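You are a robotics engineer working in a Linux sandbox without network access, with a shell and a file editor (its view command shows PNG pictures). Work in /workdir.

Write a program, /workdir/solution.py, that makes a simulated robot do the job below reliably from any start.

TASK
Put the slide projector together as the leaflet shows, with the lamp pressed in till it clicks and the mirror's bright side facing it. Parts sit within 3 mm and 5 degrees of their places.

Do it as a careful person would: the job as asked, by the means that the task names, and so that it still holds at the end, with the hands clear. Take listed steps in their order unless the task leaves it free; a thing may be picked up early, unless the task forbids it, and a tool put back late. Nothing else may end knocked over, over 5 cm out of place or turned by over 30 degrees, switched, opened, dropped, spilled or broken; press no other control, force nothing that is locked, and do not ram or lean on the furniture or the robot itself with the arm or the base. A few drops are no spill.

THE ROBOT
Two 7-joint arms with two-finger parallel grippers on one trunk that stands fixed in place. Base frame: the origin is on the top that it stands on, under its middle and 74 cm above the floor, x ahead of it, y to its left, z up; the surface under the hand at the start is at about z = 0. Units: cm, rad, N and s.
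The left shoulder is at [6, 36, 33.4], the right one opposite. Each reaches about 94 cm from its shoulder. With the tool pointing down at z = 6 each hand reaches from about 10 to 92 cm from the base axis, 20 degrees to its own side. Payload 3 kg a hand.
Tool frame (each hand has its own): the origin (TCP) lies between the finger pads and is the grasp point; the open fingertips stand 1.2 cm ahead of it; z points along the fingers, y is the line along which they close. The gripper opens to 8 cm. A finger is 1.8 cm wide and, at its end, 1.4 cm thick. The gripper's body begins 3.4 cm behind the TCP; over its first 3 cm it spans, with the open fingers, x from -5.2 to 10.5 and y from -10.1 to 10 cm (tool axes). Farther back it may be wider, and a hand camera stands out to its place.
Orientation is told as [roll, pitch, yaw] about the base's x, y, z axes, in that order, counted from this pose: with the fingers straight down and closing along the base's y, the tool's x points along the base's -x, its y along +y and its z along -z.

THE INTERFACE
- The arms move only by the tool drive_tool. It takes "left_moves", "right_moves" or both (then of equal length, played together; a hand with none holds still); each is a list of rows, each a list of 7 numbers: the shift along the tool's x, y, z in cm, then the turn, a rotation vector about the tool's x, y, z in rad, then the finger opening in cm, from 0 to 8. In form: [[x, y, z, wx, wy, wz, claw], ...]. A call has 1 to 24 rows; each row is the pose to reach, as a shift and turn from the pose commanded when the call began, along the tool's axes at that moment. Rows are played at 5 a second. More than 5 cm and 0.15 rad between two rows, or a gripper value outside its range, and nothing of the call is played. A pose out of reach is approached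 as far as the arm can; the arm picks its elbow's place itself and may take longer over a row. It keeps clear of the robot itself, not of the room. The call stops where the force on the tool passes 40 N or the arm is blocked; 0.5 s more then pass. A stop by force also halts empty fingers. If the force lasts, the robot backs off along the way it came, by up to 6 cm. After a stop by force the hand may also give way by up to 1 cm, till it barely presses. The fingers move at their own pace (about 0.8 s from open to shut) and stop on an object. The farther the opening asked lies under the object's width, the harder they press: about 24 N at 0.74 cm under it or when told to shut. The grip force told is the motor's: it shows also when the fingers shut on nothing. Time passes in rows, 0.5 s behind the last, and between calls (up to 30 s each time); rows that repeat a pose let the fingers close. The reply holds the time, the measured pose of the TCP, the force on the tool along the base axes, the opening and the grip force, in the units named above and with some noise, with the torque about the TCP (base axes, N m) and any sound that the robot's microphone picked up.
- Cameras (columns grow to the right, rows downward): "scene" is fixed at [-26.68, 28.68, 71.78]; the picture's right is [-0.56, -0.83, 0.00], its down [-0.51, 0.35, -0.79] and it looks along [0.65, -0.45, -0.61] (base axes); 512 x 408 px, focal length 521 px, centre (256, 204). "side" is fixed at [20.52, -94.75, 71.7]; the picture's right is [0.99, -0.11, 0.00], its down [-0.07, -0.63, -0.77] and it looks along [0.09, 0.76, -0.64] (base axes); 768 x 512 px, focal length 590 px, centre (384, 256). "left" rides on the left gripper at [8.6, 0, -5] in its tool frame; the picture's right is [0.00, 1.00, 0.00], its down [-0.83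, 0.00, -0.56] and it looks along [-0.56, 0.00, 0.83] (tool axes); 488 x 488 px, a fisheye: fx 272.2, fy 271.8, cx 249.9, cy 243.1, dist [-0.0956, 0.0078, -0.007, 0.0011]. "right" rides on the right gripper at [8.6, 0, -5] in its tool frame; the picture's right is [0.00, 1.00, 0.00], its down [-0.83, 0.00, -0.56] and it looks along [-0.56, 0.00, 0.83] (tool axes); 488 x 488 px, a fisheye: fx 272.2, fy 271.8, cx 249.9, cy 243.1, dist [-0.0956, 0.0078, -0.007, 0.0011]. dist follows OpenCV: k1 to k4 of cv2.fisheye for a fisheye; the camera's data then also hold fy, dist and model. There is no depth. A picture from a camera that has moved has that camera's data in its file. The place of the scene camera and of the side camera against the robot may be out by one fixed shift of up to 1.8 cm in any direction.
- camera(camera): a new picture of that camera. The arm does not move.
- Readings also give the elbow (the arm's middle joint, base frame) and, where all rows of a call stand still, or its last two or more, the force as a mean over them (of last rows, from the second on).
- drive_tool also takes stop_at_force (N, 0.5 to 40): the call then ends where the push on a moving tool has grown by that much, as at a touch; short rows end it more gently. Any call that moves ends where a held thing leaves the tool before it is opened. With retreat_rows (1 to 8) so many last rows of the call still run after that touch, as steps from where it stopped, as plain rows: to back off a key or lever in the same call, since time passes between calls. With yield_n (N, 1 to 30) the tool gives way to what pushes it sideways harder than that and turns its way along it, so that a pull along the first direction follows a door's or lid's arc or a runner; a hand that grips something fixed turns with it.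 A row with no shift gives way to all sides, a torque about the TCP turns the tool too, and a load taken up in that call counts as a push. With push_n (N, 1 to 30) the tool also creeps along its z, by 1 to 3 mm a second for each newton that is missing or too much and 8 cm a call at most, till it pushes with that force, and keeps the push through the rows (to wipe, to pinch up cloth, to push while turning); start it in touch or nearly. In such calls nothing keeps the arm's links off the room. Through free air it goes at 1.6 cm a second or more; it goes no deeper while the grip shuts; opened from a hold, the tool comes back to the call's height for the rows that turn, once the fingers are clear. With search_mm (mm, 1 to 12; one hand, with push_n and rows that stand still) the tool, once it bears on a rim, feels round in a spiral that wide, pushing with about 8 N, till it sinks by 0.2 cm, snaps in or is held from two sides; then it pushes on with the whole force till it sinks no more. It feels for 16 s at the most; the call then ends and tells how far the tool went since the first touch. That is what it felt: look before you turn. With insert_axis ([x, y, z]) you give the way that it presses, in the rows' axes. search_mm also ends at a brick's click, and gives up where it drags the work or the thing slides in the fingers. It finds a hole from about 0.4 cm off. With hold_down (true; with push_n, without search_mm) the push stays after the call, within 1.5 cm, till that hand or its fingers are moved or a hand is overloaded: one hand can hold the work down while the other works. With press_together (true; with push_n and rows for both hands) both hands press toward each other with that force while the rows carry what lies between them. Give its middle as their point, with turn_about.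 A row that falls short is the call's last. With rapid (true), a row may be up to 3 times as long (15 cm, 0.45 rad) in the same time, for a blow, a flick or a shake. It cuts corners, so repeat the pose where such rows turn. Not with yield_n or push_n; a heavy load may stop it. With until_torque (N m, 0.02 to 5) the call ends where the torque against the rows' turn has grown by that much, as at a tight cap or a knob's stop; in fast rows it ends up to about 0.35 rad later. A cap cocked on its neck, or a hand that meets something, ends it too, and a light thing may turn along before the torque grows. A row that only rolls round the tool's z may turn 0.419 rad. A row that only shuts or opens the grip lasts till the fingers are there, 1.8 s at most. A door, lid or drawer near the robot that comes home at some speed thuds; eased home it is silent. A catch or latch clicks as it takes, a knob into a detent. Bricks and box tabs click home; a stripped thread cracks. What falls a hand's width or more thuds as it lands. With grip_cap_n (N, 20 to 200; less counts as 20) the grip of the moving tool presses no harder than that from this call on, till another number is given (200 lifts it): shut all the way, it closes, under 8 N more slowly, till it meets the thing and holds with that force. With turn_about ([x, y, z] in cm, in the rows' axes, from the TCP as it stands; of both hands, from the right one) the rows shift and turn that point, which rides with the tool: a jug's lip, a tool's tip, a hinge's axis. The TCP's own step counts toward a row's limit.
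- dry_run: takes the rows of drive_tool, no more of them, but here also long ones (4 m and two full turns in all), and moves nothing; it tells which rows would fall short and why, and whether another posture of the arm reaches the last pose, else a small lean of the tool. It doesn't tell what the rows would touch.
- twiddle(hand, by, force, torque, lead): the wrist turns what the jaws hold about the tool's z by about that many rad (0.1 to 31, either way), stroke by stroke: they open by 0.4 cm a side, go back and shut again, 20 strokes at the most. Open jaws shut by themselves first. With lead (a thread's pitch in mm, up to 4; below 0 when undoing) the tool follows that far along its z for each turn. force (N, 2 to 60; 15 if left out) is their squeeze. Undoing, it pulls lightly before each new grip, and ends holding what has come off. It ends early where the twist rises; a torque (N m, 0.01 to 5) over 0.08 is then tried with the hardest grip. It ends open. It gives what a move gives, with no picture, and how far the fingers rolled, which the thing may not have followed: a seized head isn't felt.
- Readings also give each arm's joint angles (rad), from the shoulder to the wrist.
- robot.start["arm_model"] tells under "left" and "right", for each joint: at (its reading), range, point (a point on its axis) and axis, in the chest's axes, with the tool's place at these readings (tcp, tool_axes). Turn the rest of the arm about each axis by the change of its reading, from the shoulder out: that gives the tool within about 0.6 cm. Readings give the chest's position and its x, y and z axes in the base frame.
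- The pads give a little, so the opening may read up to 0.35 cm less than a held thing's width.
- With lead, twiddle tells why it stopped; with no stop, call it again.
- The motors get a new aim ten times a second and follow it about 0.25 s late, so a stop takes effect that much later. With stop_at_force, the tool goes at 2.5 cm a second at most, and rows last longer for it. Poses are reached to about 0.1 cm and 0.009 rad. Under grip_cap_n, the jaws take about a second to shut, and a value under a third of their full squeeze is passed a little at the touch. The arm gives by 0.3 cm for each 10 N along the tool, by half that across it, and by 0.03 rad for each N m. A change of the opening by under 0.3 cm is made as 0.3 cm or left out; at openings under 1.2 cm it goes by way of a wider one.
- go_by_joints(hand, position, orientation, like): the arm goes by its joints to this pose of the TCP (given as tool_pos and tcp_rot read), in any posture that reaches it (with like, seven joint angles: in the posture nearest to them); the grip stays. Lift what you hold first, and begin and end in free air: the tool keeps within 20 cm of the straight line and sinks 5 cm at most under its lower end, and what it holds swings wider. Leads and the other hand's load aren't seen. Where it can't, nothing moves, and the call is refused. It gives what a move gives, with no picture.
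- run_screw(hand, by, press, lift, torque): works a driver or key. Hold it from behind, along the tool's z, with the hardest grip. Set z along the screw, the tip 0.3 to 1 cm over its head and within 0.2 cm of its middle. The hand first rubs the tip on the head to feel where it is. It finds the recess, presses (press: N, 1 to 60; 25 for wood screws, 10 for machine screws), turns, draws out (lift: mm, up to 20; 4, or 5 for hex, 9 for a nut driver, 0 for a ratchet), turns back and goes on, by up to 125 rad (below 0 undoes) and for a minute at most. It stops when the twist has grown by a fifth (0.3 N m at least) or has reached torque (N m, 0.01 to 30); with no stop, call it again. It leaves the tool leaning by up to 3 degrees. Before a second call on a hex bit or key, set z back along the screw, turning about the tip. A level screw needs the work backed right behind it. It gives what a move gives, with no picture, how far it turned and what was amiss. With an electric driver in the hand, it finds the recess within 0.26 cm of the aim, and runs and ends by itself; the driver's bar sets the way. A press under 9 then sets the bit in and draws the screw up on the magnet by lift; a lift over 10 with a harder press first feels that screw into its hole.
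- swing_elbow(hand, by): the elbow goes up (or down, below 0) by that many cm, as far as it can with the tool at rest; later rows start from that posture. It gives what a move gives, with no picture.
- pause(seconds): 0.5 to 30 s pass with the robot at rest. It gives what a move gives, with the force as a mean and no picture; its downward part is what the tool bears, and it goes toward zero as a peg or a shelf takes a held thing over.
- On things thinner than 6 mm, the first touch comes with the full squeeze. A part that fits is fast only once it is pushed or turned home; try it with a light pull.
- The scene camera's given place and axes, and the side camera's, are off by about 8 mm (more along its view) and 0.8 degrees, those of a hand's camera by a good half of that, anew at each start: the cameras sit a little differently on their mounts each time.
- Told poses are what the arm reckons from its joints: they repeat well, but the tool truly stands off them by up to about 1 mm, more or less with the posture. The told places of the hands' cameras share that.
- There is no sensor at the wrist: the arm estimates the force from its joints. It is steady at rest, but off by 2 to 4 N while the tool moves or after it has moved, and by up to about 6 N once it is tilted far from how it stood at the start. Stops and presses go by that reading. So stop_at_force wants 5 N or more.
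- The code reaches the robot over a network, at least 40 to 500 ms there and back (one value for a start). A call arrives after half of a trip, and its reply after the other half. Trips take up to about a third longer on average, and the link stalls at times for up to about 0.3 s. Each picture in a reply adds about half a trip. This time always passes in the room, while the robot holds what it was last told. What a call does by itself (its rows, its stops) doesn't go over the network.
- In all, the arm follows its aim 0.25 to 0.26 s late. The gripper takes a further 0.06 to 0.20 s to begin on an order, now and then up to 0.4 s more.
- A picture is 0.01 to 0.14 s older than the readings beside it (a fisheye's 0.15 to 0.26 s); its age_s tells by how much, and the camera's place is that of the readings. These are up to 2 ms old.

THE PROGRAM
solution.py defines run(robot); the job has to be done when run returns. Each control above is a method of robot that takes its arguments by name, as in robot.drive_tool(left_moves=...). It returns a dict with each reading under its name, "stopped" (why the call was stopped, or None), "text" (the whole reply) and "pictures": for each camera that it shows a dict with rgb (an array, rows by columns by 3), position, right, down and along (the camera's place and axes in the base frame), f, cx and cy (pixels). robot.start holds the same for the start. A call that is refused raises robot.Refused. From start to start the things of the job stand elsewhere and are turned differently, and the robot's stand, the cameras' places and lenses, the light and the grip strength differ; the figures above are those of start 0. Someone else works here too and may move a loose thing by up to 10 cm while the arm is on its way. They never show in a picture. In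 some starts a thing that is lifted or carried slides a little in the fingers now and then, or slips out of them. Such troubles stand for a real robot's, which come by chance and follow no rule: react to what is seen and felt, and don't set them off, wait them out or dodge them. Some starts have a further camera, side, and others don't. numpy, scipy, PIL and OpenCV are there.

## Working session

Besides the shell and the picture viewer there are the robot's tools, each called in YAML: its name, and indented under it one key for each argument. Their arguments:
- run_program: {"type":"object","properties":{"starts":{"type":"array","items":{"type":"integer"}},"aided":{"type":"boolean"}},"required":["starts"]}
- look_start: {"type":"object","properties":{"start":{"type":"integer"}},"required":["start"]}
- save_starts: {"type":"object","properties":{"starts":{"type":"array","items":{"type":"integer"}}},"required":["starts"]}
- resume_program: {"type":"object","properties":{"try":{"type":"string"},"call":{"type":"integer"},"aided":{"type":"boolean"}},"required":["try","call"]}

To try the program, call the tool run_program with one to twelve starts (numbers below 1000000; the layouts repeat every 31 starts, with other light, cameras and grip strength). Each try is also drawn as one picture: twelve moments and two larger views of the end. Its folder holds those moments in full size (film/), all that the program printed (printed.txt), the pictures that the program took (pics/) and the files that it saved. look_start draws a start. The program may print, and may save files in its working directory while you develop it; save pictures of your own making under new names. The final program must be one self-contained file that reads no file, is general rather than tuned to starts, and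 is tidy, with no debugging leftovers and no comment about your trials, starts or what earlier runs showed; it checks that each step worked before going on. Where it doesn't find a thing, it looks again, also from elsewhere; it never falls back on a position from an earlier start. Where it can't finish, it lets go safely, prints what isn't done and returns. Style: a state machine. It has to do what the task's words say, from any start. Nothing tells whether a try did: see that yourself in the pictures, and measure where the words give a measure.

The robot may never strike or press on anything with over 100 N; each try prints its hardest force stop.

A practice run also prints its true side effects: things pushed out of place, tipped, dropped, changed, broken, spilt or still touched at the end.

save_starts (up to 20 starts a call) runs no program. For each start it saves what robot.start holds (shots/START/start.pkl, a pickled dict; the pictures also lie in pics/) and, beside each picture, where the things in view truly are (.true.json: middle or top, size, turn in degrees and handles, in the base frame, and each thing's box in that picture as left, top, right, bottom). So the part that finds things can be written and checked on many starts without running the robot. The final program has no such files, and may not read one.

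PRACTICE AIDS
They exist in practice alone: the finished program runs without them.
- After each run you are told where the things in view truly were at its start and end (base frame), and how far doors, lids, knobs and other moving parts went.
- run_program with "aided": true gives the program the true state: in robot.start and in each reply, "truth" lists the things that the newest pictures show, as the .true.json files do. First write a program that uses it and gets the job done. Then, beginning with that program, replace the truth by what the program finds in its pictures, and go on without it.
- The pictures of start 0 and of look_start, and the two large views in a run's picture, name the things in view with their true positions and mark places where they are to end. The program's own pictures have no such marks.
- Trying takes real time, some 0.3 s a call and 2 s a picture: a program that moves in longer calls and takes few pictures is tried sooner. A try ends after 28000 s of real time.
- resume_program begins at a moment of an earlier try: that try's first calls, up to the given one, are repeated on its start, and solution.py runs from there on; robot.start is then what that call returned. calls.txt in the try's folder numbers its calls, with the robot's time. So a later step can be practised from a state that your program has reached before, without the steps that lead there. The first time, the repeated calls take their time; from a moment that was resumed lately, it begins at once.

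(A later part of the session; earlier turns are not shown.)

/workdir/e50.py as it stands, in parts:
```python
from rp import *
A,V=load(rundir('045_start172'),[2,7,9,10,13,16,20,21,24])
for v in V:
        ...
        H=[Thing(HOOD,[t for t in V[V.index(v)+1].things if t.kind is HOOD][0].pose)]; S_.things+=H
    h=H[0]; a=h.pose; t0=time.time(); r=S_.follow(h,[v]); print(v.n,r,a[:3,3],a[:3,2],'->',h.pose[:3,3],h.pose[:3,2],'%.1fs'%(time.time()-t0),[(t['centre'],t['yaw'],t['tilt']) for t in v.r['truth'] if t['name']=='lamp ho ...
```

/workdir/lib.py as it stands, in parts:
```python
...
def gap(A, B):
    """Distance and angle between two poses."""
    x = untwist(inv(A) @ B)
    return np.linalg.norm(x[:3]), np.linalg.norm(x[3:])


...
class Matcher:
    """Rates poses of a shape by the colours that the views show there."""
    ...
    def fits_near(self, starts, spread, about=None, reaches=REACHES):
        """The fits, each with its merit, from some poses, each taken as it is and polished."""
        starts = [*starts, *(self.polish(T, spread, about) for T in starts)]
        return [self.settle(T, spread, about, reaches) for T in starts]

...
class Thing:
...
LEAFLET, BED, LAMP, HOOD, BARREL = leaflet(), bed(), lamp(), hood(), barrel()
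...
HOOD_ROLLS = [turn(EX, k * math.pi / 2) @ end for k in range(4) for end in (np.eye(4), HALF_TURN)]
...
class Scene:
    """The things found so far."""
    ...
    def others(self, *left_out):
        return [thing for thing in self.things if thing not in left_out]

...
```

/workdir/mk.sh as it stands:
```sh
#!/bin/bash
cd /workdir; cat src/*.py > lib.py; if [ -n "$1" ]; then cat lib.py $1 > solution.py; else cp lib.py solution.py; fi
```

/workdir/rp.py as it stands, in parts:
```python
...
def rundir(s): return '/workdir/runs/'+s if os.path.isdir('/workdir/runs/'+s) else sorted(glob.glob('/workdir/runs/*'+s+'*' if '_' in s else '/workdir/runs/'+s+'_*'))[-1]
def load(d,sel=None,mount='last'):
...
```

```bash
cd /workdir && cat src/40_job.py
```

```text
# --------------------------------------------------------------------------
# The job: a state machine. Each state is a method that returns the next one.
# --------------------------------------------------------------------------

# Until the leaflet is found, the arms keep out of where it may stand.
ANY_LEAFLET = boxes((36, 80, -60, 20, 0, 28))
OVERVIEWS = {'left': ((33, 18, 0), (33, -6, 0)), 'right': ((33, -56, 0), (33, -30, 0))}
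SURVEY_HEIGHTS = (44, 47, 50, 53)
# The bed has many parallel edges, so it is fitted from several first guesses.
BED_NUDGES = ((0, 0), (0.8, 0), (-0.8, 0), (0, 0.8), (0, -0.8))
TOUCH_FORCE = 8
PRESS_FORCE = 34
# A step is given up after so many states, a trouble counting for several.
STATES_PER_STEP, TROUBLE_WEIGHT = 320, 8
VAIN_SEARCHES = 6
LOOKS_PER_GRIP = 10
# The barrel's groove leaves little play, so each further attempt aims a little otherwise along the bed.
GROOVE_AIMS = (0, 0.12, -0.12, 0.24, -0.24)


class Job:

    def __init__(self, robot):
        self.robot = robot
        self.arms = Arm(robot, 'left'), Arm(robot, 'right')
        self.arms[0].other, self.arms[1].other = self.arms[::-1]
        self.scene, self.views, self.bed = Scene(), [], None
        self.fitted = [None] * len(STEPS)
        self.part, self.move, self.seat = None, None, None
        self.looks, self.clicked, self.vain_searches = 0, False, 0
        self.failures, self.bed_sought = [], set()
        self.groove_aims, self.survey_heights = itertools.cycle(GROOVE_AIMS), itertools.cycle(SURVEY_HEIGHTS)

    def run(self):
        state, spent = self.survey, collections.Counter()
        while state and spent[self.step] < STATES_PER_STEP and self.vain_searches < VAIN_SEARCHES:
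            spent[self.step] += TROUBLE_WEIGHT if state == self.recover else 1
            try:
                state = state()
            except (Trouble, self.robot.Refused) as trouble:
                print(f'{self.kind.name if self.bed else "survey"}: {trouble}')
                state = self.recover
        if state:
            self.give_up()

    @property
    def step(self):
        """The first step of the leaflet that isn't done, else the last."""
        return next((k for k, part in enumerate(self.fitted) if not part), len(STEPS) - 1)

    @property
    def kind(self):
        return STEPS[self.step][0]

    # Helpers

    def travel(self, arm, posture, obstacles=None):
        """Park the other arm, then go to a posture."""
        if obstacles is None:
            obstacles = self.scene.obstacles(arm.held, arm.other.held)
        if np.abs(arm.other.joints - PARKED[arm.other.side]).max() > 0.1:
            arm.other.travel(PARKED[arm.other.side], obstacles)
        arm.travel(posture, obstacles)

    def look(self, arm):
        """A view from where the arm is; the last ten are kept."""
        self.views = [*self.views[-9:], arm.look()]
        return self.views[-1]

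    def look_at(self, point, distance, arms=None, dislike=lambda camera: 0, obstacles=None):
        """A view of a point by the arm that gets there most easily."""
        if obstacles is None:
            obstacles = self.scene.obstacles(*(arm.held for arm in self.arms))
        options = [(arm.viewpoint(np.array(point, float), distance, joined([obstacles, ANY_PART]), dislike), arm)
                   for arm in arms or self.arms]
        options = [(*found, arm) for found, arm in options if found]
        if not options:
            raise Trouble('there is no place to look from')
        _, posture, arm = min(options, key=lambda option: option[0])
        self.travel(arm, posture, obstacles)
        return self.look(arm)

    def afresh(self, camera):
        """Dislike of the places that the last views were taken from."""
        return sum(0.4 * max(0, 12 - gap(camera, view.pose)[0]) for view in self.views[-3:])

    def confirm(self, found, views):
        """Whether a find holds from a further side; else it is struck out."""
        try:
            closer = self.look_at(found.pose[:3, 3], 18, dislike=self.afresh)
        finally:
            self.scene.things.remove(found)
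        holds_up = self.scene.follow(found, [*views, closer])
        self.scene.things += [found] * holds_up
        return holds_up

    def planner(self, part, *left_out):
        return Planner(self.arms, part.kind, self.scene.obstacles(part, *left_out), self.failures)

    def places(self, part):
        """The part's poses in the projector, each with a cost."""
        goal = next(goal for (kind, goal), done in zip(STEPS, self.fitted) if kind is part.kind and not done)
        return [(0, self.bed.pose @ goal @ twin) for twin in part.kind.twins]

    def spots(self, *left_out):
        return self.scene.clear_spots(self.scene.obstacles(*left_out), self.bed.pose)

    def plan(self, part, *left_out):
        """The best move for a part, to its place or else to a better spot; None if there is none."""
        planner, places = self.planner(part, *left_out), self.places(part)
        options = [planner.move(part.pose, places)]
        if not options[0] or options[0][0] > 8:
            relay = planner.relay(part.pose, places, self.spots(part))
            options.append(relay and (relay[0] + 3, relay[1]))
        return min(filter(None, options), key=lambda option: option[0], default=(0, None))[1]

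    def sits_right(self, part, goal, views):
        """Whether the views show a part in its place; None where they don't show the part clearly."""
        others, slack = self.scene.others(part), 2.5 if part.kind is LAMP else 1
        matcher = Matcher(part.kind.shape, views, others)
        there = matcher.settle(goal, slack * np.array([0.06, 0.06, 0.04, 0.01, 0.01, 0.01]))
        near = matcher.best_near([goal, shift(z=1.5) @ goal], [0.4, 0.4, 0.6, 0.08, 0.08, 0.05])
        T, merit = there if there[1] > 0.92 * near[1] else near
        if merit < 0.8 * LEAST_MERIT:
            return None
        distance, angle = misfit(part.kind, T, goal)
        right = distance < 0.3 * slack and angle < 0.065 * slack
        if part.kind is BARREL and near[0][2, 2] < -0.03:  # its collar rides on the edge of the groove
            T, right = near[0], False
        if part.kind is MIRROR and sum(bright_side(T, view, others) for view in views) < -0.2:
            T, right = T @ HALF_TURN, False
        part.pose = goal if right else squared(part.kind, T)
        return right

    def check_place(self, step, part, view):
        """Raise a trouble unless a part is seen in its place; a doubt is settled with views from other sides."""
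        place, views = STEPS[step][1], [view]
        while not (right := self.sits_right(part, self.bed.pose @ place, views)) and len(views) < 3:
            views.append(self.look_at(apply(self.bed.pose, place[:3, 3]), 18, dislike=self.afresh))
            self.scene.follow_bed(views)
        if not right:
            part.fitted, self.fitted[step], self.part = False, None, part
            if right is None:
                self.scene.things.remove(part)
            raise Trouble('it does not sit in its place')

    # States: finding things

    def survey(self):
        """Look over the table with both hands, and find the leaflet and the bed in front of it."""
        for arm in self.arms:
            arm.drive(shift(z=max(0, 37 - arm.tool[2, 3])) @ arm.aim, step=4.5)
        self.scene, self.views, height = Scene(), [], next(self.survey_heights)
        for arm in self.arms:
            for point in OVERVIEWS[arm.side]:
                toward = lambda camera: 3 * np.linalg.norm(unit(camera[:3, 3] - point) - (0.3, 0, 0.95))
                self.look_at(point, height, [arm], toward, ANY_LEAFLET)
        leaflet = self.scene.find(LEAFLET, self.views)
        in_front = leaflet and (WORK_AREA[0], leaflet.pose[0, 3], *WORK_AREA[2:])
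        if not (leaflet and self.scene.find(BED, self.views, in_front, least=0.85 * LEAST_MERIT)):
            self.vain_searches += 1
            raise Trouble('the leaflet or the bed is not in sight')
        return self.calibrate

    def calibrate(self):
        """Look at the bed from several sides: that tells how it stands and how each camera sits."""
        (leaflet, bed), overviews = self.scene.things, list(self.views)
        near = {arm: [] for arm in self.arms[::-1]}
        for arm, views in near.items():
            alike = lambda camera: sum(4 * max(0, 1.4 - gap(camera, view.pose)[1]) ** 2 for view in views)
            while len(views) < 3:
                views.append(self.look_at(bed.pose[:3, 3] + 3 * EZ, 22, [arm], alike))

        def fit(arm, T):
            """The quality, the bed's pose and the camera's mount, as one arm's views have them."""
            spread, views = [1, 1, 0.01, 0.001, 0.001, 0.1], [view for view in self.views if view.arm is arm]
            T, _ = refine(BED.shape, T, near[arm], [leaflet], spread, reaches=(14, 10, 6, 4), calibrate=True)
            T, quality = refine(BED.shape, T, views, [leaflet], spread, reaches=(4, 2.5, 1.5, 1.5), calibrate=True)
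            mount, arm.mount = arm.mount, arm.told_mount
            return quality, T, mount

        best = lambda fits: max(fits, key=lambda fit: fit[0])
        fits_around = lambda T: [best(fit(arm, T @ shift(*nudge)) for nudge in BED_NUDGES) for arm in self.arms]
        rough = max(map(fits_around, (bed.pose, bed.pose @ HALF_TURN)), key=lambda fits: sum(fit[0] for fit in fits))
        qualities, poses, mounts = zip(*fits_around(best(rough)[1]))
        if min(qualities) < 0.3 or gap(*poses)[0] > 0.35:
            raise Trouble('the bed does not fit the pictures')
        for arm, mount in zip(self.arms, mounts):
            arm.mount = mount
        bed.pose = between(*poses, 0.5)
        leaflet.pose, _ = refine(LEAFLET.shape, leaflet.pose, overviews, [bed], [1, 1, 0.1, 0.005, 0.005, 0.05],
                                 reaches=WIDE_REACHES)
        self.bed, self.views = bed, overviews
        return self.take_stock

    def take_stock(self):
        """Find the parts and their boards in the overviews."""
        find = lambda kind, area=WORK_AREA: self.scene.find(kind, self.views, area)
        find(HOOD)
        plates = [plate.pose[:3, 3] for plate in map(find, (MIRROR, FILTER, CARRIER)) if plate]
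        if plates:
            for kind, radius in ((CONDENSER, 15), (CONDENSER, 15), (GLASS_BOARD, 9)):
                find(kind, around(np.mean(plates, axis=0), radius))
        for kind in (HOOD_BOARD, BARREL, LAMP):
            find(kind)
        return self.choose

    def seek(self):
        """Look for the missing part, first where it was last, then all over; a find must hold from a second side."""
        lost = self.part and self.part.kind is self.kind and not self.part.fitted
        points = [self.part.pose[:3, 3] * (1, 1, 0)] * 2 if lost else []
        points += [self.bed.pose[:3, 3] + (x, y, 0) for y in (25, 0, -25, 45, -45) for x in (10, -8)]
        views, place = [], self.bed.pose @ STEPS[self.step][1]
        for point in points:
            with contextlib.suppress(Trouble):
                views = [*views[-1:], self.look_at(point, 28, dislike=self.afresh)]
                self.scene.update(views[-1])
                found = self.scene.find(self.kind, views, around(point, 24), True, 0.85 * LEAST_MERIT, [place])
                if found and self.confirm(found, views):
                    return self.choose
        self.vain_searches += 1
        raise Trouble('it is nowhere to be seen')

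    # States: planning

    def choose(self):
        """Take up the next step of the leaflet, and plan the move for its part."""
        if all(self.fitted):
            return self.review
        parts = self.scene.loose(self.kind)
        if len(parts) < sum(kind is self.kind and not done for (kind, _), done in zip(STEPS, self.fitted)):
            return self.seek
        for self.part in parts:
            self.move = self.plan(self.part)
            if self.move:
                return self.approach
        return self.make_room

    def make_room(self):
        """No grasp reaches the part: set a neighbour aside, or else find out anew how it lies."""
        neighbours = [thing for thing in self.scene.loose() if 0 < gap(thing.pose, self.part.pose)[0] < 18]
        for neighbour in sorted(neighbours, key=lambda thing: gap(thing.pose, self.part.pose)[0]):
            if self.plan(self.part, neighbour):
                relay = self.planner(neighbour).relay(neighbour.pose, self.places(neighbour), self.spots())
                if relay:
                    self.part, self.move = neighbour, relay[1]
                    return self.approach
        self.scene.things.remove(self.part)
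        raise Trouble('no grasp reaches it')

    def replan(self):
        """The part has shifted in the fingers: plan its way down for the grip as it is now."""
        arm, planner, places = self.move.arm, self.planner(self.part), self.places(self.part)
        grasp = Grasp(inv(arm.grip), arm.width, 0, self.move.grasp.rough)
        put = self.move.final and planner.put(arm, grasp, places)
        final = bool(put)
        spots = self.spots(self.part)
        spun = lambda targets: [(cost, T @ twin) for cost, T in targets for twin in self.part.kind.twins]
        put = (put or planner.put(arm, grasp, spun(planner.stops(places, spots)))
               or planner.put(arm, grasp, spun((0, rest) for rest in planner.rests(spots))))
        if not put:
            return self.set_down
        self.move = Move(arm, grasp, None, *put[1], final)
        return self.carry

    # States: moving a part

    def approach(self):
        """Go above the part and look whether the plan still holds."""
        arm, take, before = self.move.arm, self.move.take, self.part.pose
        self.travel(arm, take.posture)
        arm.set_jaws(take.opening)
        self.scene.update(self.look(arm), self.part)
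        if self.part not in self.scene.things:
            raise Trouble('it is no longer where it was')
        distance, angle = gap(before, self.part.pose)
        take = take.moved_to(self.part.pose @ inv(before) @ take.poses[-1])
        if distance > 1.5 or angle > 0.3 or not self.planner(self.part).still_clear(take):
            raise Trouble('it lies otherwise than planned for')
        if not arm.can_drive(take.poses):
            self.failures.append((arm, take.poses[-1], 10))
            raise Trouble('the arm does not reach that grasp')
        self.move = self.move._replace(take=take)
        return self.grasp

    def grasp(self):
        """Go down, shut the jaws, check the width and lift."""
        arm, grasp, (hover, above, contact) = self.move.arm, self.move.grasp, self.move.take.poses
        self.failures.append((arm, contact, 2))
        arm.drive(hover)
        down = all(arm.drive(T, step=step, stop_at_force=TOUCH_FORCE)
                   for T, step in ((drawn_off(contact), 0.5), (contact, 0.25)))
        if not down and gap(arm.tool, contact)[0] > 0.5:
            arm.drive(hover, step=1)
            raise Trouble('the hand met something on its way down')
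        arm.set_jaws(0)
        least = min(grasp.width, 0.6 * self.part.kind.girth) if grasp.rough else grasp.width
        if not least - 0.4 < arm.width < grasp.width + 0.6:
            arm.let_go(self.move.take.opening)
            arm.drive(hover)
            self.scene.things.remove(self.part)
            raise Trouble('the jaws missed it')
        lag = (inv(arm.tool) @ contact)[:3, 3] * (1, 0, 1)
        arm.held, arm.grip, self.looks = self.part, pose(lag) @ inv(grasp.pose), 0
        if not (arm.drive(above, step=1) and arm.drive(hover, step=2)):
            arm.check_held()
            raise Trouble('the lift was stopped')
        return self.check_grip

    def check_grip(self):
        """See how the part sits in the fingers, and go on with the plan if it still holds."""
        arm, put = self.move.arm, self.move.put
        view = self.look(arm)
        arm.check_held()
        self.looks += 1
        if self.looks > LOOKS_PER_GRIP or not self.scene.follow_held(view, self.move.grasp.rough, self.looks > 2):
            return self.set_down
        contact = self.move.target @ inv(arm.grip)
        distance, angle = gap(contact, put.poses[-1])
        if distance > 1 or angle > 0.2 or not self.planner(self.part).still_clear(put.moved_to(contact)):
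            return self.replan
        if np.abs(arm.joints - put.posture).max() > 0.25:
            return self.carry
        self.seat = self.move.target
        return self.line_up if self.move.final else self.lower

    def line_up(self):
        """By the view from right above, see that the bed is still there and correct the aim across it."""
        view, bed, others = self.views[-1], self.bed.pose, self.scene.others(self.bed)
        sideways = [0.003, 0.15, 0.003, 0.0003, 0.0003, 0.001]
        T, quality = refine(BED.shape, bed, [view], others, sideways, bed, (4, 3, 2, 1.5))
        if quality > 0.3:
            self.seat = T @ inv(bed) @ self.seat
        lost = quality < 0.16 and len(view.outline(BED.shape, bed, others)[0]) > 30
        if lost and self.step not in self.bed_sought:
            return self.find_bed
        if self.part.kind is BARREL:
            self.seat = self.seat @ shift(z=next(self.groove_aims))
        return self.lower

    def find_bed(self):
        """The bed may have been shifted: look at it with the free hand, then plan the held part's way anew."""
        arm = self.move.arm
        self.bed_sought.add(self.step)
        arm.rise()
        views = [self.look_at(self.bed.pose[:3, 3], distance, [arm.other], self.afresh) for distance in (36, 27, 27)]
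        self.scene.follow_bed(views, anywhere=True)
        return self.replan

    def carry(self):
        self.travel(self.move.arm, self.move.put.posture)
        return self.check_grip

    def seated(self):
        """Whether the held part has come down as far as it should."""
        return -0.35 < self.part.pose[2, 3] - self.seat[2, 3] < (0.55 if self.part.kind is LAMP else 0.3)

    def lower(self):
        """Lower the part till it rests."""
        arm = self.move.arm
        contact = self.seat @ inv(arm.grip)
        arm.drive(shift(z=arm.tool[2, 3] - contact[2, 3]) @ contact, step=0.5)
        for height, step in ((4, 0.45), (2.9, 0.25), (-0.6, 0.2)):
            if not arm.drive(shift(z=height) @ contact, step=step, stop_at_force=TOUCH_FORCE):
                break
            arm.aim = arm.tool  # the next stretch then makes up for what the arm lags behind
        self.clicked = self.part.kind is LAMP and 'snap' in arm.heard
        arm.check_held()
        sure = self.seated() and self.part.kind is not BARREL
        return self.release if sure or not self.move.final else self.feel

    def feel(self):
        """The part may have slid in the fingers, or sit on a rim beside its seat: look, then feel for the seat.

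        The barrel would only tip under the push, so it is lifted and aimed anew instead.
        """
        arm = self.move.arm
        self.scene.follow_held(self.look(arm), rough=False, known=True)
        aside = np.linalg.norm((self.part.pose - self.seat)[:2, 3])
        if aside > 0.45 or misfit(self.part.kind, self.part.pose, self.seat)[1] > 0.1:
            raise Trouble('it has shifted in the fingers')
        if not self.seated() and self.part.kind is not BARREL:
            arm.feel_down()
            self.clicked = self.part.kind is LAMP and 'snap' in arm.heard
        arm.check_held()
        if self.seated():
            return self.release
        if self.looks > 3 and self.step not in self.bed_sought:
            return self.find_bed
        raise Trouble('it does not go in')

    def release(self):
        """Let go and draw the hand back."""
        arm, put = self.move.arm, self.move.put
        hover = shift(z=put.poses[0][2, 3] - arm.tool[2, 3]) @ arm.aim
        arm.let_go(put.opening)
        arm.drive(hover, step=1.5)
        self.part.pose = squared(self.part.kind, self.move.target)
        return self.inspect if self.move.final else self.choose

    def set_down(self):
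        """The grip is of no use: lower the part onto the bare table, however it hangs, and let go."""
        arm = self.move.arm
        obstacles = self.scene.obstacles(self.part)
        tools = [pose((*spot[:2], SAFE_HEIGHT + 8)) @ spin @ pose(rotation=arm.tool[:3, :3])
                 for spot in self.spots(self.part) for spin in SPINS[::3]]
        postures = [arm.posture_for(T, obstacles, arm.joints, arm.solid()) for T in tools]
        if any(postures):
            self.travel(arm, min(filter(None, postures), key=lambda option: option[0])[1])
        arm.lay_down()
        self.scene.things.remove(self.part)
        raise Trouble('it hung badly and was laid down')

    # States: checking

    def inspect(self):
        """See that the part has stayed in its place."""
        self.check_place(self.step, self.part, self.look(self.move.arm))
        return self.press if self.kind is LAMP and not self.clicked else self.advance

    def press(self):
        """Press the lamp with the shut fingertips, harder and harder, till it clicks."""
        planner, tip = self.planner(self.part), Grasp(frame((0, 0, 4.53), -EZ, EX), 0, 0)
        options = [(*put, arm) for arm in self.arms for put in [planner.put(arm, tip, self.places(self.part))] if put]
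        if not options:
            raise Trouble('no hand gets at it to press')
        _, (way, _), arm = min(options, key=lambda option: option[0])
        hover, above, contact = way.poses
        self.travel(arm, way.posture)
        arm.set_jaws(0, force=200)
        arm.drive(above, step=1.5)
        unloaded, offset, free = arm.force[2], 0.8 * EZ, True
        while free and not self.clicked and offset[2] > -3 and arm.force[2] - unloaded < PRESS_FORCE:
            offset = offset + np.r_[np.clip((contact - arm.tool)[:2, 3], -0.1, 0.1), -0.2]
            free = arm.drive(pose(offset) @ contact, step=0.5, rest=2, give=4)
            self.clicked = 'snap' in arm.heard
        home = arm.tool[2, 3] - contact[2, 3] < 0.1
        arm.drive(above, step=1)
        arm.drive(hover)
        if not (self.clicked or home):
            raise Trouble('it did not click')
        return self.advance

    def advance(self):
        print(f'{self.kind.name}: fitted')
        self.part.fitted, self.fitted[self.step] = True, self.part
        return self.choose

    def review(self):
        """A last look at the parts that are in sight."""
        view = self.look_at(apply(self.bed.pose, (5, 0, 7)), 22)
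        for step, part in enumerate(self.fitted):
            if part.kind in (HOOD, CARRIER, BARREL):
                self.check_place(step, part, view)
        return self.finish

    # States: troubles and the end

    def recover(self):
        """After a trouble: lift the hands, then go on with a part that is still held or plan afresh."""
        if not self.bed:
            return self.survey
        for arm in self.arms:
            if arm.held:
                arm.set_jaws(0)
                if arm.width < 0.2:
                    self.scene.things.remove(arm.held)
                    arm.held = None
            arm.rise()
        return self.check_grip if any(arm.held for arm in self.arms) else self.choose

    def finish(self):
        self.park()
        print('The projector is assembled.')

    def give_up(self):
        """Lay down what is held, draw back and tell what is left."""
        with contextlib.suppress(Trouble):
            if any(arm.held for arm in self.arms):
                self.set_down()
        for arm in self.arms:
            if arm.held:
                arm.lay_down()
        self.park()
        print('Not done:', ', '.join(kind.name for (kind, _), part in zip(STEPS, self.fitted) if not part))

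    def park(self):
        for arm in self.arms:
            arm.rise()
        with contextlib.suppress(Trouble):
            self.travel(self.arms[0], PARKED['left'], None if self.bed else ANY_LEAFLET)


def run(robot):
    Job(robot).run()
```

```bash
cd /workdir && sed -n 215,372p src/20_vision.py
```

```text
    def find_edges(self, pixels, across, colours, reach):
        """How far from each expected edge the likeliest real one lies, and how clear it is (0 to 1)."""
        steps = np.arange(-math.ceil(reach) - 3, math.ceil(reach) + 3.1, 0.5)
        line = pixels[:, None] + steps[:, None] * across[:, None]
        beside = across[:, None, ::-1] * (1, -1)
        profile = sum(cv2.remap(self.rgb, (line + k * beside).astype(np.float32), None, cv2.INTER_LINEAR)
                      for k in (-1.5, 0, 1.5)) / 3
        brightness = profile.mean((1, 2), keepdims=True) + 25
        profile = profile @ np.array([[0.5, 2, 0], [0.5, -2, 2], [0.5, 0, -2]]) / brightness
        change = np.linalg.norm(profile[:, 7:-3] - profile[:, 3:-7], axis=2)
        x, y = np.moveaxis(np.clip(line + 0.5, 0, self.size - 1).astype(int), -1, 0)
        fits = np.zeros_like(change)
        for side, colour in zip((1, -1), colours.T):
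            chance = ndimage.uniform_filter1d(self.chance[y, x, colour[:, None]], 3)
            fits = np.maximum(fits, side * (chance[:, :-10] - chance[:, 10:]) * (colour >= 0)[:, None])
        fits = np.where((colours[:, 0] == colours[:, 1])[:, None], 0.5, 0.25 + 0.75 * fits)
        clear = (fits * change / (change + 0.12))[:, 1:-1]
        before, peak, after, steps = change[:, :-2], change[:, 1:-1], change[:, 2:], steps[6:-6]
        clear *= (peak >= before) & (peak > after)
        best = np.arange(len(clear)), np.argmax(clear * np.exp(-0.7 * (steps / reach) ** 2), axis=1)
        lean = (after - before)[best] / ((2 * peak - before - after)[best] + 1e-9)
        return steps[best[1]] + 0.25 * np.clip(lean, -1, 1), clear[best]


def refine(shape, T, views, others, spread, about=None, reaches=REACHES, calibrate=False):
    """Fit a pose to the edges in the views; return it and how well it fits (0 to 1).

    spread is how far it may be off in the frame `about`; with calibrate the camera's mount is fitted too.
    """
    about = pose(T[:3, 3]) if about is None else about
    arm, mount = views[0].arm, views[0].arm.mount
    spread = np.r_[spread, [0.4, 0.4, 1.0, 0.008, 0.008, 0.008] if calibrate else []]
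    x, quality = np.zeros(len(spread)), 0.0
    place = lambda x: about @ twist(x[:6]) @ inv(about) @ T
    for reach in reaches:
        marks = []
        for view in views:
            points, pixels, across, colours = view.outline(shape, place(x), others)
            if len(points) > 5:
                offset, clear = view.find_edges(pixels, across, colours, reach)
                marks.append((view, points, pixels + offset[:, None] * across, across, clear))
        if not marks:
            return T, 0.0

        def misses(x):
            result = []
            for view, points, found, across, _ in marks:
                camera = view.tool @ mount @ twist(x[6:]) if calibrate else view.pose
                result.append(((view.pixels(apply(inv(camera) @ place(x), points)) - found) * across).sum(1))
            return np.concatenate(result)

        clear = np.concatenate([mark[4] for mark in marks])
        miss = misses(x)
        J = np.column_stack([misses(x + step) - miss for step in 1e-4 * np.eye(len(x))]) / 1e-4
        step = np.zeros(len(x))
        for tolerance in np.linspace(reach, 0.35 * reach, 6):
            weight = clear * min(1, 100 / len(clear)) / (1 + ((miss + J @ step) / tolerance) ** 2)
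            step = np.linalg.solve((J.T * weight) @ J + np.diag(spread ** -2.0),
                                   -(J.T * weight) @ miss - x / spread ** 2)
        x = x + step
        quality = np.mean(clear / (1 + (miss + J @ step) ** 4))
        if calibrate:
            arm.mount = mount @ twist(x[6:])
    return place(x), quality


class Matcher:
    """Rates poses of a shape by the colours that the views show there."""

    def __init__(self, shape, views, others):
        self.shape, self.views, self.others = shape, views, others
        self.depths = [view.depth_map(others) for view in views]
        self.random = np.random.default_rng(0)

    def rate(self, poses, count=120):
        def rates(batch):
            right, faces, spilt, around = sum(view.likeness(self.shape, batch, count, depth)
                                              for view, depth in zip(self.views, self.depths))
            return right / (faces + 0.03 * count) * (1 - 0.9 * (spilt + 0.01 * count) / (around + 0.02 * count))

        return in_batches(rates, poses, 50000 // count)

    def near_colour(self, points, colour, radius):
        """Which points have that colour near them in each view that shows them."""
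        shown, near = 0, 0
        for view, depth in zip(self.views, self.depths):
            away = ndimage.distance_transform_edt(view.chance[..., HUES.index(colour)] < 0.6)
            local = apply(inv(view.pose), points)
            distance = np.linalg.norm(local, axis=1)
            x, y = np.clip(view.pixels(local), 0, view.size - 1).astype(int).T
            seen = distance < depth[y, x]
            shown, near = shown + seen, near + seen * (away[y, x] * distance < radius * view.focal[0])
        return near > 0.5 * shown

    def polish(self, T, spread, about=None, rounds=7):
        """Climb from a pose to a better one by ever smaller random steps; nothing sinks into the table."""
        about = pose(T[:3, 3]) if about is None else about
        x = np.zeros(6)
        for k in range(rounds):
            tries = x + self.random.normal(size=(90, 6)) * spread * 0.75 ** k
            poses = about @ twist(tries) @ inv(about) @ T
            sunk = -(poses[:, 2, :3] @ self.shape.corners.T).min(1) - poses[:, 2, 3]
            rates = self.rate(poses) - 0.003 * ((tries / spread) ** 2).sum(1) - 0.3 * np.maximum(sunk - 0.1, 0)
            x = tries[np.argsort(-rates)[:9]].mean(0)
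        return about @ twist(x) @ inv(about) @ T

    def settle(self, T, spread, about=None, reaches=REACHES):
        """Fit to the edges; return the pose and its merit from colours and edges together."""
        T, quality = refine(self.shape, T, self.views, self.others, spread, about, reaches)
        return T, math.sqrt(quality * self.rate(T[None], 400)[0])

    def fits_near(self, starts, spread, about=None, reaches=REACHES):
        """The fits, each with its merit, from some poses, each taken as it is and polished."""
        starts = [*starts, *(self.polish(T, spread, about) for T in starts)]
        return [self.settle(T, spread, about, reaches) for T in starts]

    def best_near(self, starts, spread):
        return max(self.fits_near(starts, np.array(spread)), key=lambda fit: fit[1])

    def fits_around(self, T):
        """The fits from several wide climbs, for a part that may lean on something."""
        spread = np.array([0.8, 0.8, 1.2, 0.3, 0.3, 0.2])
        return [self.settle(self.polish(T, spread, rounds=11), 0.25 * spread) for _ in range(6)]

    def vacant(self, poses):
        """Which poses are not taken by another thing."""
        points = self.shape.spots[0][:12] @ poses[:, :3, :3].transpose(0, 2, 1) + poses[:, None, :3, 3]
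        taken = joined([boxes((0, 1, 0, 1, -99, -98))] + [thing.solid for thing in self.others])
        return (point_gaps(points, taken) < 0.4).mean(1) < 0.6

    def search(self, kind, rests, area, hints=()):
        """The best pose, and its merit, of a kind that rests in the area (x0, x1, y0, y1) or as a hint has it."""
        step = 0.25 * kind.girth
        grid = np.stack(np.meshgrid(np.arange(*area[:2], step), np.arange(*area[2:], step), [0.0]), -1).reshape(-1, 3)
        poses = [np.reshape(hints, (-1, 4, 4))]
        for rest in rests:
            places = grid[self.near_colour(grid + rest[:3, 3], kind.colour, kind.span)]
            poses.append(np.tile(np.array(kind.spins) @ rest, (len(places), 1, 1)))
            poses[-1][:, :3, 3] += np.repeat(places, len(kind.spins), axis=0)
        poses = np.concatenate(poses)
        poses = poses[np.argsort(-self.rate(poses, 30))[:3000]]
        poses = poses[in_batches(self.vacant, poses, 300)][:1500]
        poses = poses[np.argsort(-self.rate(poses))]
        found = []
        for _ in range(12):
            if not len(poses) or len(found) == 6:
                break
            T = self.polish(poses[0], np.array([step, step, *kind.play[:3], 0.2]))
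            if self.vacant(T[None])[0]:
                found.append((self.rate(T[None], 400)[0], T))
            alike = np.linalg.norm(poses[:, :3, 3] - poses[0, :3, 3], axis=1) < 2.5 * step
            alike &= np.minimum(*(axes @ axes[0] for axes in (poses[:, :3, kind.axis], poses[:, 2, :3]))) > 0.8
            poses = poses[~alike]
        fits = [self.settle(T, [step, step, *kind.play, 0.2], reaches=kind.reaches) for rate, T in found
                if rate >= 0.8 * max(rate for rate, _ in found)]
        return max((fit for fit in fits if self.vacant(fit[0][None])[0]), key=lambda fit: fit[1], default=(None, 0.0))
```

```bash
cd /workdir && export OMP_NUM_THREADS=1 && cat > e51.py <<'E'
from rp import *
import lib
A,V=load(rundir('045_start172'),[2,7,9,10,13,16,20,21,24])
for v in V:
    S_=Scene(); S_.things=v.things; H=[t for t in v.things if t.kind is HOOD]
    if not H:
        H=[Thing(HOOD,[t for t in V[V.index(v)+1].things if t.kind is HOOD][0].pose)]; S_.things+=H
    h=H[0]; a=h.pose
    m=Matcher(HOOD.shape,[v],S_.others(h))
    starts=[T for T in a@HOOD_ROLLS if T[2,2]>-0.7]
    fits=m.fits_near(starts,np.array([0.3, 0.3, 0.3, 0.06, 0.06, 0.08]))
    print(v.n,a[:3,3],a[:3,2],[(t['centre'],t['yaw'],t['tilt']) for t in v.r['truth'] if t['name']=='lamp hood'][:1])
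    for T,q in fits: print('    %.2f'%q,T[:3,3],T[:3,2],T[:3,0],'%.2f'%gap(T,a)[1])
E
./mk.sh && python e51.py
```

```text
2 [  9.139 -16.609   3.499] [-0.844 -0.537  0.   ] [([8.2, -17.2, 3.5], 122.0, 90)]
    0.43 [  9.122 -16.559   3.546] [-0.849 -0.529  0.01 ] [-0.529  0.849  0.008] 0.02
    0.38 [  9.116 -16.576   3.534] [-0.848 -0.529  0.013] [ 0.529 -0.848 -0.007] 3.13
    0.30 [  9.049 -16.564   3.542] [ 0.065 -0.019  0.998] [-0.497  0.866  0.049] 1.62
    0.27 [  8.95  -16.436   3.497] [ 0.024 -0.002  1.   ] [ 0.523 -0.852 -0.014] 3.12
    0.46 [  9.25  -16.541   3.514] [ 0.85   0.527 -0.018] [-0.527  0.85   0.01 ] 3.12
    0.45 [  9.24  -16.512   3.521] [ 0.848  0.53  -0.014] [ 0.53  -0.848 -0.007] 3.13
    0.43 [  9.132 -16.527   3.576] [-0.85  -0.527  0.008] [-0.527  0.85   0.01 ] 0.02
    0.34 [  9.047 -16.641   3.434] [-0.843 -0.538 -0.01 ] [ 0.538 -0.843  0.006] 3.14
    0.20 [  9.227 -16.643   3.923] [ 0.008 -0.058  0.998] [-0.562  0.826  0.053] 1.55
    0.24 [  9.383 -16.452   3.871] [-0.018 -0.008  1.   ] [ 0.536 -0.844  0.003] 3.14
    0.46 [  9.258 -16.497   3.548] [ 0.85   0.526 -0.015] [-0.526  0.85   0.011] 3.13
    0.42 [  9.1   -16.691   3.296] [0.835 0.549 0.024] [ 0.549 -0.836  0.02 ] 3.13
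7 [ 15.188 -13.094   3.499] [-0.32  -0.948 -0.001] [([14.9, -14.2, 3.5], 161.0, 90)]
    0.57 [ 15.223 -13.047   3.493] [-0.318 -0.948  0.003] [-0.948  0.318  0.001] 0.00
    0.53 [ 15.222 -13.049   3.498] [-0.318 -0.948  0.004] [ 0.948 -0.318 -0.001] 3.14
    0.40 [ 15.241 -13.012   3.527] [ 0.    -0.086  0.996] [-0.943  0.331  0.029] 1.49
    0.37 [ 15.242 -13.026   3.488] [-0.009 -0.091  0.996] [ 0.945 -0.327 -0.021] 3.12
    0.50 [ 15.269 -12.909   3.494] [ 0.318  0.948 -0.005] [-0.948  0.318  0.   ] 3.14
    0.47 [ 15.27  -12.904   3.498] [ 0.318  0.948 -0.004] [ 0.948 -0.318 -0.001] 3.14
    0.57 [ 15.22  -13.042   3.505] [-0.318 -0.948  0.003] [-0.948  0.318  0.003] 0.01
    0.53 [ 15.221 -13.046   3.507] [-0.318 -0.948  0.004] [ 0.948 -0.318 -0.002] 3.14
    0.40 [ 15.246 -12.989   3.578] [ 0.002 -0.086  0.996] [-0.943  0.332  0.031] 1.49
    0.38 [ 15.501 -12.839   4.104] [-0.009 -0.037  0.999] [ 0.948 -0.319 -0.003] 3.14
    0.50 [ 15.268 -12.906   3.505] [ 0.318  0.948 -0.005] [-0.948  0.318  0.002] 3.14
    0.47 [ 15.268 -12.904   3.507] [ 0.318  0.948 -0.005] [ 0.948 -0.318 -0.002] 3.14
9 [15.16  -9.934  3.732] [0.078 0.996 0.048] [([14.7, -11.3, 3.5], 176.0, 90)]
    0.44 [14.756 -9.971  3.488] [0.078 0.997 0.004] [ 0.997 -0.078 -0.008] 0.05
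    0.46 [14.76  -9.989  3.477] [0.078 0.997 0.002] [-0.997  0.078  0.008] 3.12
    0.35 [14.995 -9.987  3.566] [ 0.003 -0.041  0.999] [ 0.997 -0.077 -0.006] 1.56
    0.37 [ 15.042 -10.024   3.542] [ 0.011 -0.047  0.999] [-0.996  0.085  0.015] 3.12
    0.54 [ 14.745 -10.13    3.481] [-0.077 -0.997 -0.003] [ 0.997 -0.077 -0.007] 3.10
    0.55 [ 14.746 -10.131   3.48 ] [-0.077 -0.997 -0.003] [-0.997  0.077  0.007] 3.14
    0.44 [14.755 -9.973  3.488] [0.078 0.997 0.003] [ 0.997 -0.078 -0.008] 0.05
    0.44 [14.758 -9.997  3.476] [0.076 0.997 0.005] [-0.997  0.075  0.007] 3.12
    0.36 [15.32  -9.682  3.804] [0.004 0.042 0.999] [ 0.997 -0.073 -0.001] 1.48
    0.37 [ 15.083 -10.026   3.532] [ 0.018 -0.029  0.999] [-0.995  0.094  0.021] 3.12
    0.54 [ 14.743 -10.129   3.484] [-0.076 -0.997 -0.003] [ 0.997 -0.076 -0.006] 3.10
    0.50 [ 14.751 -10.185   3.465] [-0.073 -0.997 -0.026] [-0.997  0.073  0.005] 3.14
10 [ 14.738 -10.015   3.494] [0.074 0.997 0.001] [([14.7, -11.3, 3.5], 176.0, 90)]
    0.47 [ 14.751 -10.01    3.495] [ 0.072  0.997 -0.003] [ 0.997 -0.072  0.002] 0.01
    0.50 [ 14.752 -10.009   3.497] [ 0.074  0.997 -0.003] [-0.997  0.074 -0.   ] 3.14
    0.32 [14.739 -9.997  3.334] [ 0.052 -0.034  0.998] [ 0.996 -0.064 -0.055] 1.60
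    0.36 [14.741 -9.98   3.333] [ 0.056 -0.028  0.998] [-0.996  0.064  0.057] 3.09
    0.53 [ 14.742 -10.152   3.501] [-0.073 -0.997  0.001] [ 0.997 -0.073  0.001] 3.14
    0.58 [ 14.741 -10.15    3.499] [-0.074 -0.997  0.   ] [-0.997  0.074  0.001] 3.14
    0.47 [ 14.752 -10.011   3.502] [ 0.072  0.997 -0.004] [ 0.997 -0.072  0.001] 0.01
    0.50 [ 14.749 -10.007   3.503] [ 0.073  0.997 -0.003] [-0.997  0.073 -0.002] 3.14
    0.38 [15.088 -9.905  3.994] [ 0.008 -0.043  0.999] [ 0.997 -0.081 -0.012] 1.61
    0.40 [ 14.604 -10.008   3.707] [-0.01  -0.075  0.997] [-0.998  0.07  -0.005] 3.14
    0.53 [ 14.742 -10.151   3.504] [-0.073 -0.997  0.001] [ 0.997 -0.073  0.   ] 3.14
    0.58 [ 14.741 -10.15    3.5  ] [-0.074 -0.997  0.   ] [-0.997  0.074  0.002] 3.14
13 [ 14.753 -11.451   3.506] [-0.194 -0.981  0.   ] [([14.6, -12.5, 3.5], 169.0, 90)]
    0.59 [ 14.853 -11.436   3.506] [-0.191 -0.982  0.006] [-0.982  0.191  0.001] 0.01
    0.55 [ 14.857 -11.437   3.514] [-0.191 -0.982  0.006] [ 0.982 -0.191 -0.   ] 3.14
    0.40 [ 14.879 -11.394   3.498] [-0.026 -0.087  0.996] [-0.982  0.189 -0.009] 1.48
    0.36 [ 14.892 -11.387   3.523] [-0.03  -0.083  0.996] [ 0.982 -0.188  0.014] 3.13
    0.53 [ 14.885 -11.29    3.51 ] [ 0.191  0.982 -0.006] [-0.982  0.191  0.001] 3.14
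    0.51 [ 14.884 -11.29    3.511] [ 0.191  0.982 -0.006] [ 0.982 -0.191 -0.001] 3.14
    0.59 [ 14.859 -11.435   3.52 ] [-0.191 -0.982  0.006] [-0.982  0.191  0.   ] 0.01
    0.55 [ 14.862 -11.435   3.528] [-0.19  -0.982  0.006] [ 0.982 -0.19   0.001] 3.14
    0.49 [ 14.82  -11.004   4.913] [-0.001  0.006  1.   ] [-0.982  0.191 -0.002] 1.58
    0.36 [ 15.481 -11.365   4.041] [-0.01  -0.053  0.999] [ 0.981 -0.193 -0.   ] 3.14
    0.53 [ 14.892 -11.288   3.527] [ 0.19   0.982 -0.006] [-0.982  0.19  -0.002] 3.14
    0.51 [ 14.893 -11.289   3.528] [ 0.19   0.982 -0.006] [ 0.982 -0.19   0.002] 3.14
16 [16.575 -8.541  3.501] [-0.208 -0.978 -0.001] [([16.4, -9.7, 3.5], 168.0, 90)]
    0.54 [16.597 -8.589  3.526] [-0.207 -0.978  0.004] [-0.978  0.207  0.003] 0.01
    0.46 [16.603 -8.569  3.522] [-0.207 -0.978 -0.003] [ 0.978 -0.207 -0.004] 3.14
    0.36 [16.229 -8.378  4.787] [-0.008 -0.003  1.   ] [-0.978  0.207 -0.007] 1.57
    0.30 [16.707 -8.332  3.89 ] [-0.114  0.034  0.993] [ 0.966 -0.229  0.119] 3.08
    0.45 [16.634 -8.423  3.522] [0.207 0.978 0.003] [-0.978  0.207  0.004] 3.14
    0.46 [16.633 -8.427  3.522] [0.207 0.978 0.002] [ 0.978 -0.207 -0.004] 3.14
    0.53 [16.593 -8.606  3.533] [-0.207 -0.978  0.011] [-0.978  0.207  0.003] 0.01
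    0.46 [16.607 -8.553  3.526] [-0.207 -0.978 -0.009] [ 0.978 -0.207 -0.003] 3.14
    0.23 [16.662 -8.494  3.815] [-0.049 -0.018  0.999] [-0.988  0.148 -0.046] 1.55
    0.15 [16.906 -8.361  3.896] [-0.024  0.008  1.   ] [ 0.94  -0.339  0.025] 3.06
    0.45 [16.631 -8.45   3.526] [ 0.207  0.978 -0.007] [-0.978  0.207  0.005] 3.13
    0.46 [16.631 -8.443  3.533] [ 0.207  0.978 -0.004] [ 0.978 -0.207 -0.001] 3.14
20 [57.103 30.693  4.115] [-1.    -0.005 -0.01 ] [([57.5, 30.7, 5.1], 90.0, 0)]
    0.36 [57.098 30.733  4.135] [-1.    -0.001 -0.005] [-0.001  1.    -0.004] 0.02
    0.35 [57.069 30.736  4.168] [-1.    -0.004  0.002] [ 0.004 -1.     0.001] 3.12
    0.47 [57.456 30.747  3.957] [-0.006 -0.006  1.   ] [-0.009  1.     0.006] 1.58
    0.35 [57.37  30.769  4.067] [-0.029 -0.017  0.999] [ 0.011 -1.    -0.016] 3.14
    0.37 [57.132 30.754  4.3  ] [0.999 0.01  0.039] [-0.011  1.     0.012] 3.11
    0.34 [57.128 30.757  4.302] [0.999 0.011 0.038] [ 0.011 -1.    -0.013] 3.14
    0.29 [56.934 31.26   4.387] [-0.998  0.014 -0.058] [ 0.016  1.    -0.025] 0.07
    0.39 [57.11  30.746  4.166] [-0.997 -0.004 -0.074] [ 0.004 -1.    -0.002] 3.13
    0.52 [57.487 30.741  3.917] [ 0.001 -0.001  1.   ] [-0.007  1.     0.001] 1.58
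    0.35 [57.372 30.77   4.068] [-0.029 -0.016  0.999] [ 0.011 -1.    -0.016] 3.14
    0.42 [57.445 30.76   4.032] [0.993 0.005 0.122] [-0.005  1.    -0.   ] 3.03
    0.39 [57.439 30.745  4.049] [0.993 0.003 0.122] [ 0.003 -1.     0.003] 3.14
21 [57.405 30.758  3.874] [-0.995 -0.003 -0.098] [([57.5, 30.7, 5.1], 90.0, 0)]
    0.44 [57.202 30.711  3.968] [-1.    -0.026  0.017] [-0.025  0.998  0.05 ] 0.13
    0.50 [57.195 30.711  3.975] [-0.999 -0.026  0.019] [ 0.025 -0.998 -0.05 ] 3.09
    0.57 [57.718 30.698  3.889] [-0.07  -0.001  0.998] [-0.004  1.     0.001] 1.60
    0.40 [57.521 30.684  4.023] [-0.022  0.023  0.999] [-0.008 -1.     0.023] 3.13
    0.48 [57.318 30.694  4.137] [1.    0.005 0.016] [-0.005  1.     0.007] 3.06
    0.46 [57.324 30.693  4.122] [1.    0.007 0.014] [ 0.007 -1.    -0.011] 3.14
    0.44 [57.376 30.659  3.834] [-0.998 -0.032 -0.049] [-0.036  0.997  0.071] 0.10
    0.50 [57.162 30.706  4.002] [-0.999 -0.025  0.033] [ 0.024 -0.999 -0.048] 3.09
    0.64 [57.514 30.686  3.954] [-0.     0.003  1.   ] [-0.001  1.    -0.003] 1.67
    0.38 [57.371 30.416  4.436] [-0.037  0.037  0.999] [-0.016 -0.999  0.036] 3.13
    0.43 [57.346 30.704  3.972] [ 0.999  0.028 -0.018] [-0.027  0.998  0.055] 3.02
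    0.41 [57.274 30.691  4.174] [1.    0.003 0.001] [ 0.003 -1.    -0.003] 3.14
24 [57.548 30.622  3.898] [ 0. -0.  1.] [([57.5, 30.7, 5.1], 90.0, 0)]
    0.65 [57.468 30.601  3.956] [-0.005 -0.002  1.   ] [-0.005  1.     0.002] 0.01
    0.43 [57.484 30.614  3.935] [-0.01  -0.002  1.   ] [ 0.005 -1.    -0.002] 3.14
    0.45 [57.408 30.787  3.534] [0.999 0.023 0.037] [-0.028  0.99   0.139] 1.54
    0.43 [57.398 30.788  3.538] [0.999 0.024 0.034] [ 0.028 -0.99  -0.141] 3.03
    0.47 [57.717 30.655  4.049] [-1.    -0.001 -0.01 ] [-0.001  1.     0.027] 1.58
    0.45 [57.713 30.655  4.048] [-1.    -0.001 -0.008] [ 0.001 -1.    -0.027] 3.12
    0.66 [57.446 30.595  3.974] [ 0.002 -0.     1.   ] [-0.005  1.     0.   ] 0.00
    0.43 [57.447 30.606  3.952] [ 0.001 -0.     1.   ] [ 0.005 -1.    -0.   ] 3.14
    0.47 [57.238 30.609  4.199] [1.    0.004 0.018] [-0.004  1.     0.001] 1.55
    0.43 [57.667 30.785  3.51 ] [ 1.    -0.019 -0.025] [-0.022 -0.988 -0.154] 3.05
    0.45 [57.287 30.777  3.535] [-0.999 -0.022 -0.047] [-0.028  0.99   0.138] 1.62
    0.42 [57.593 30.791  3.511] [-1.     0.022 -0.002] [-0.021 -0.989 -0.147] 3.02
```

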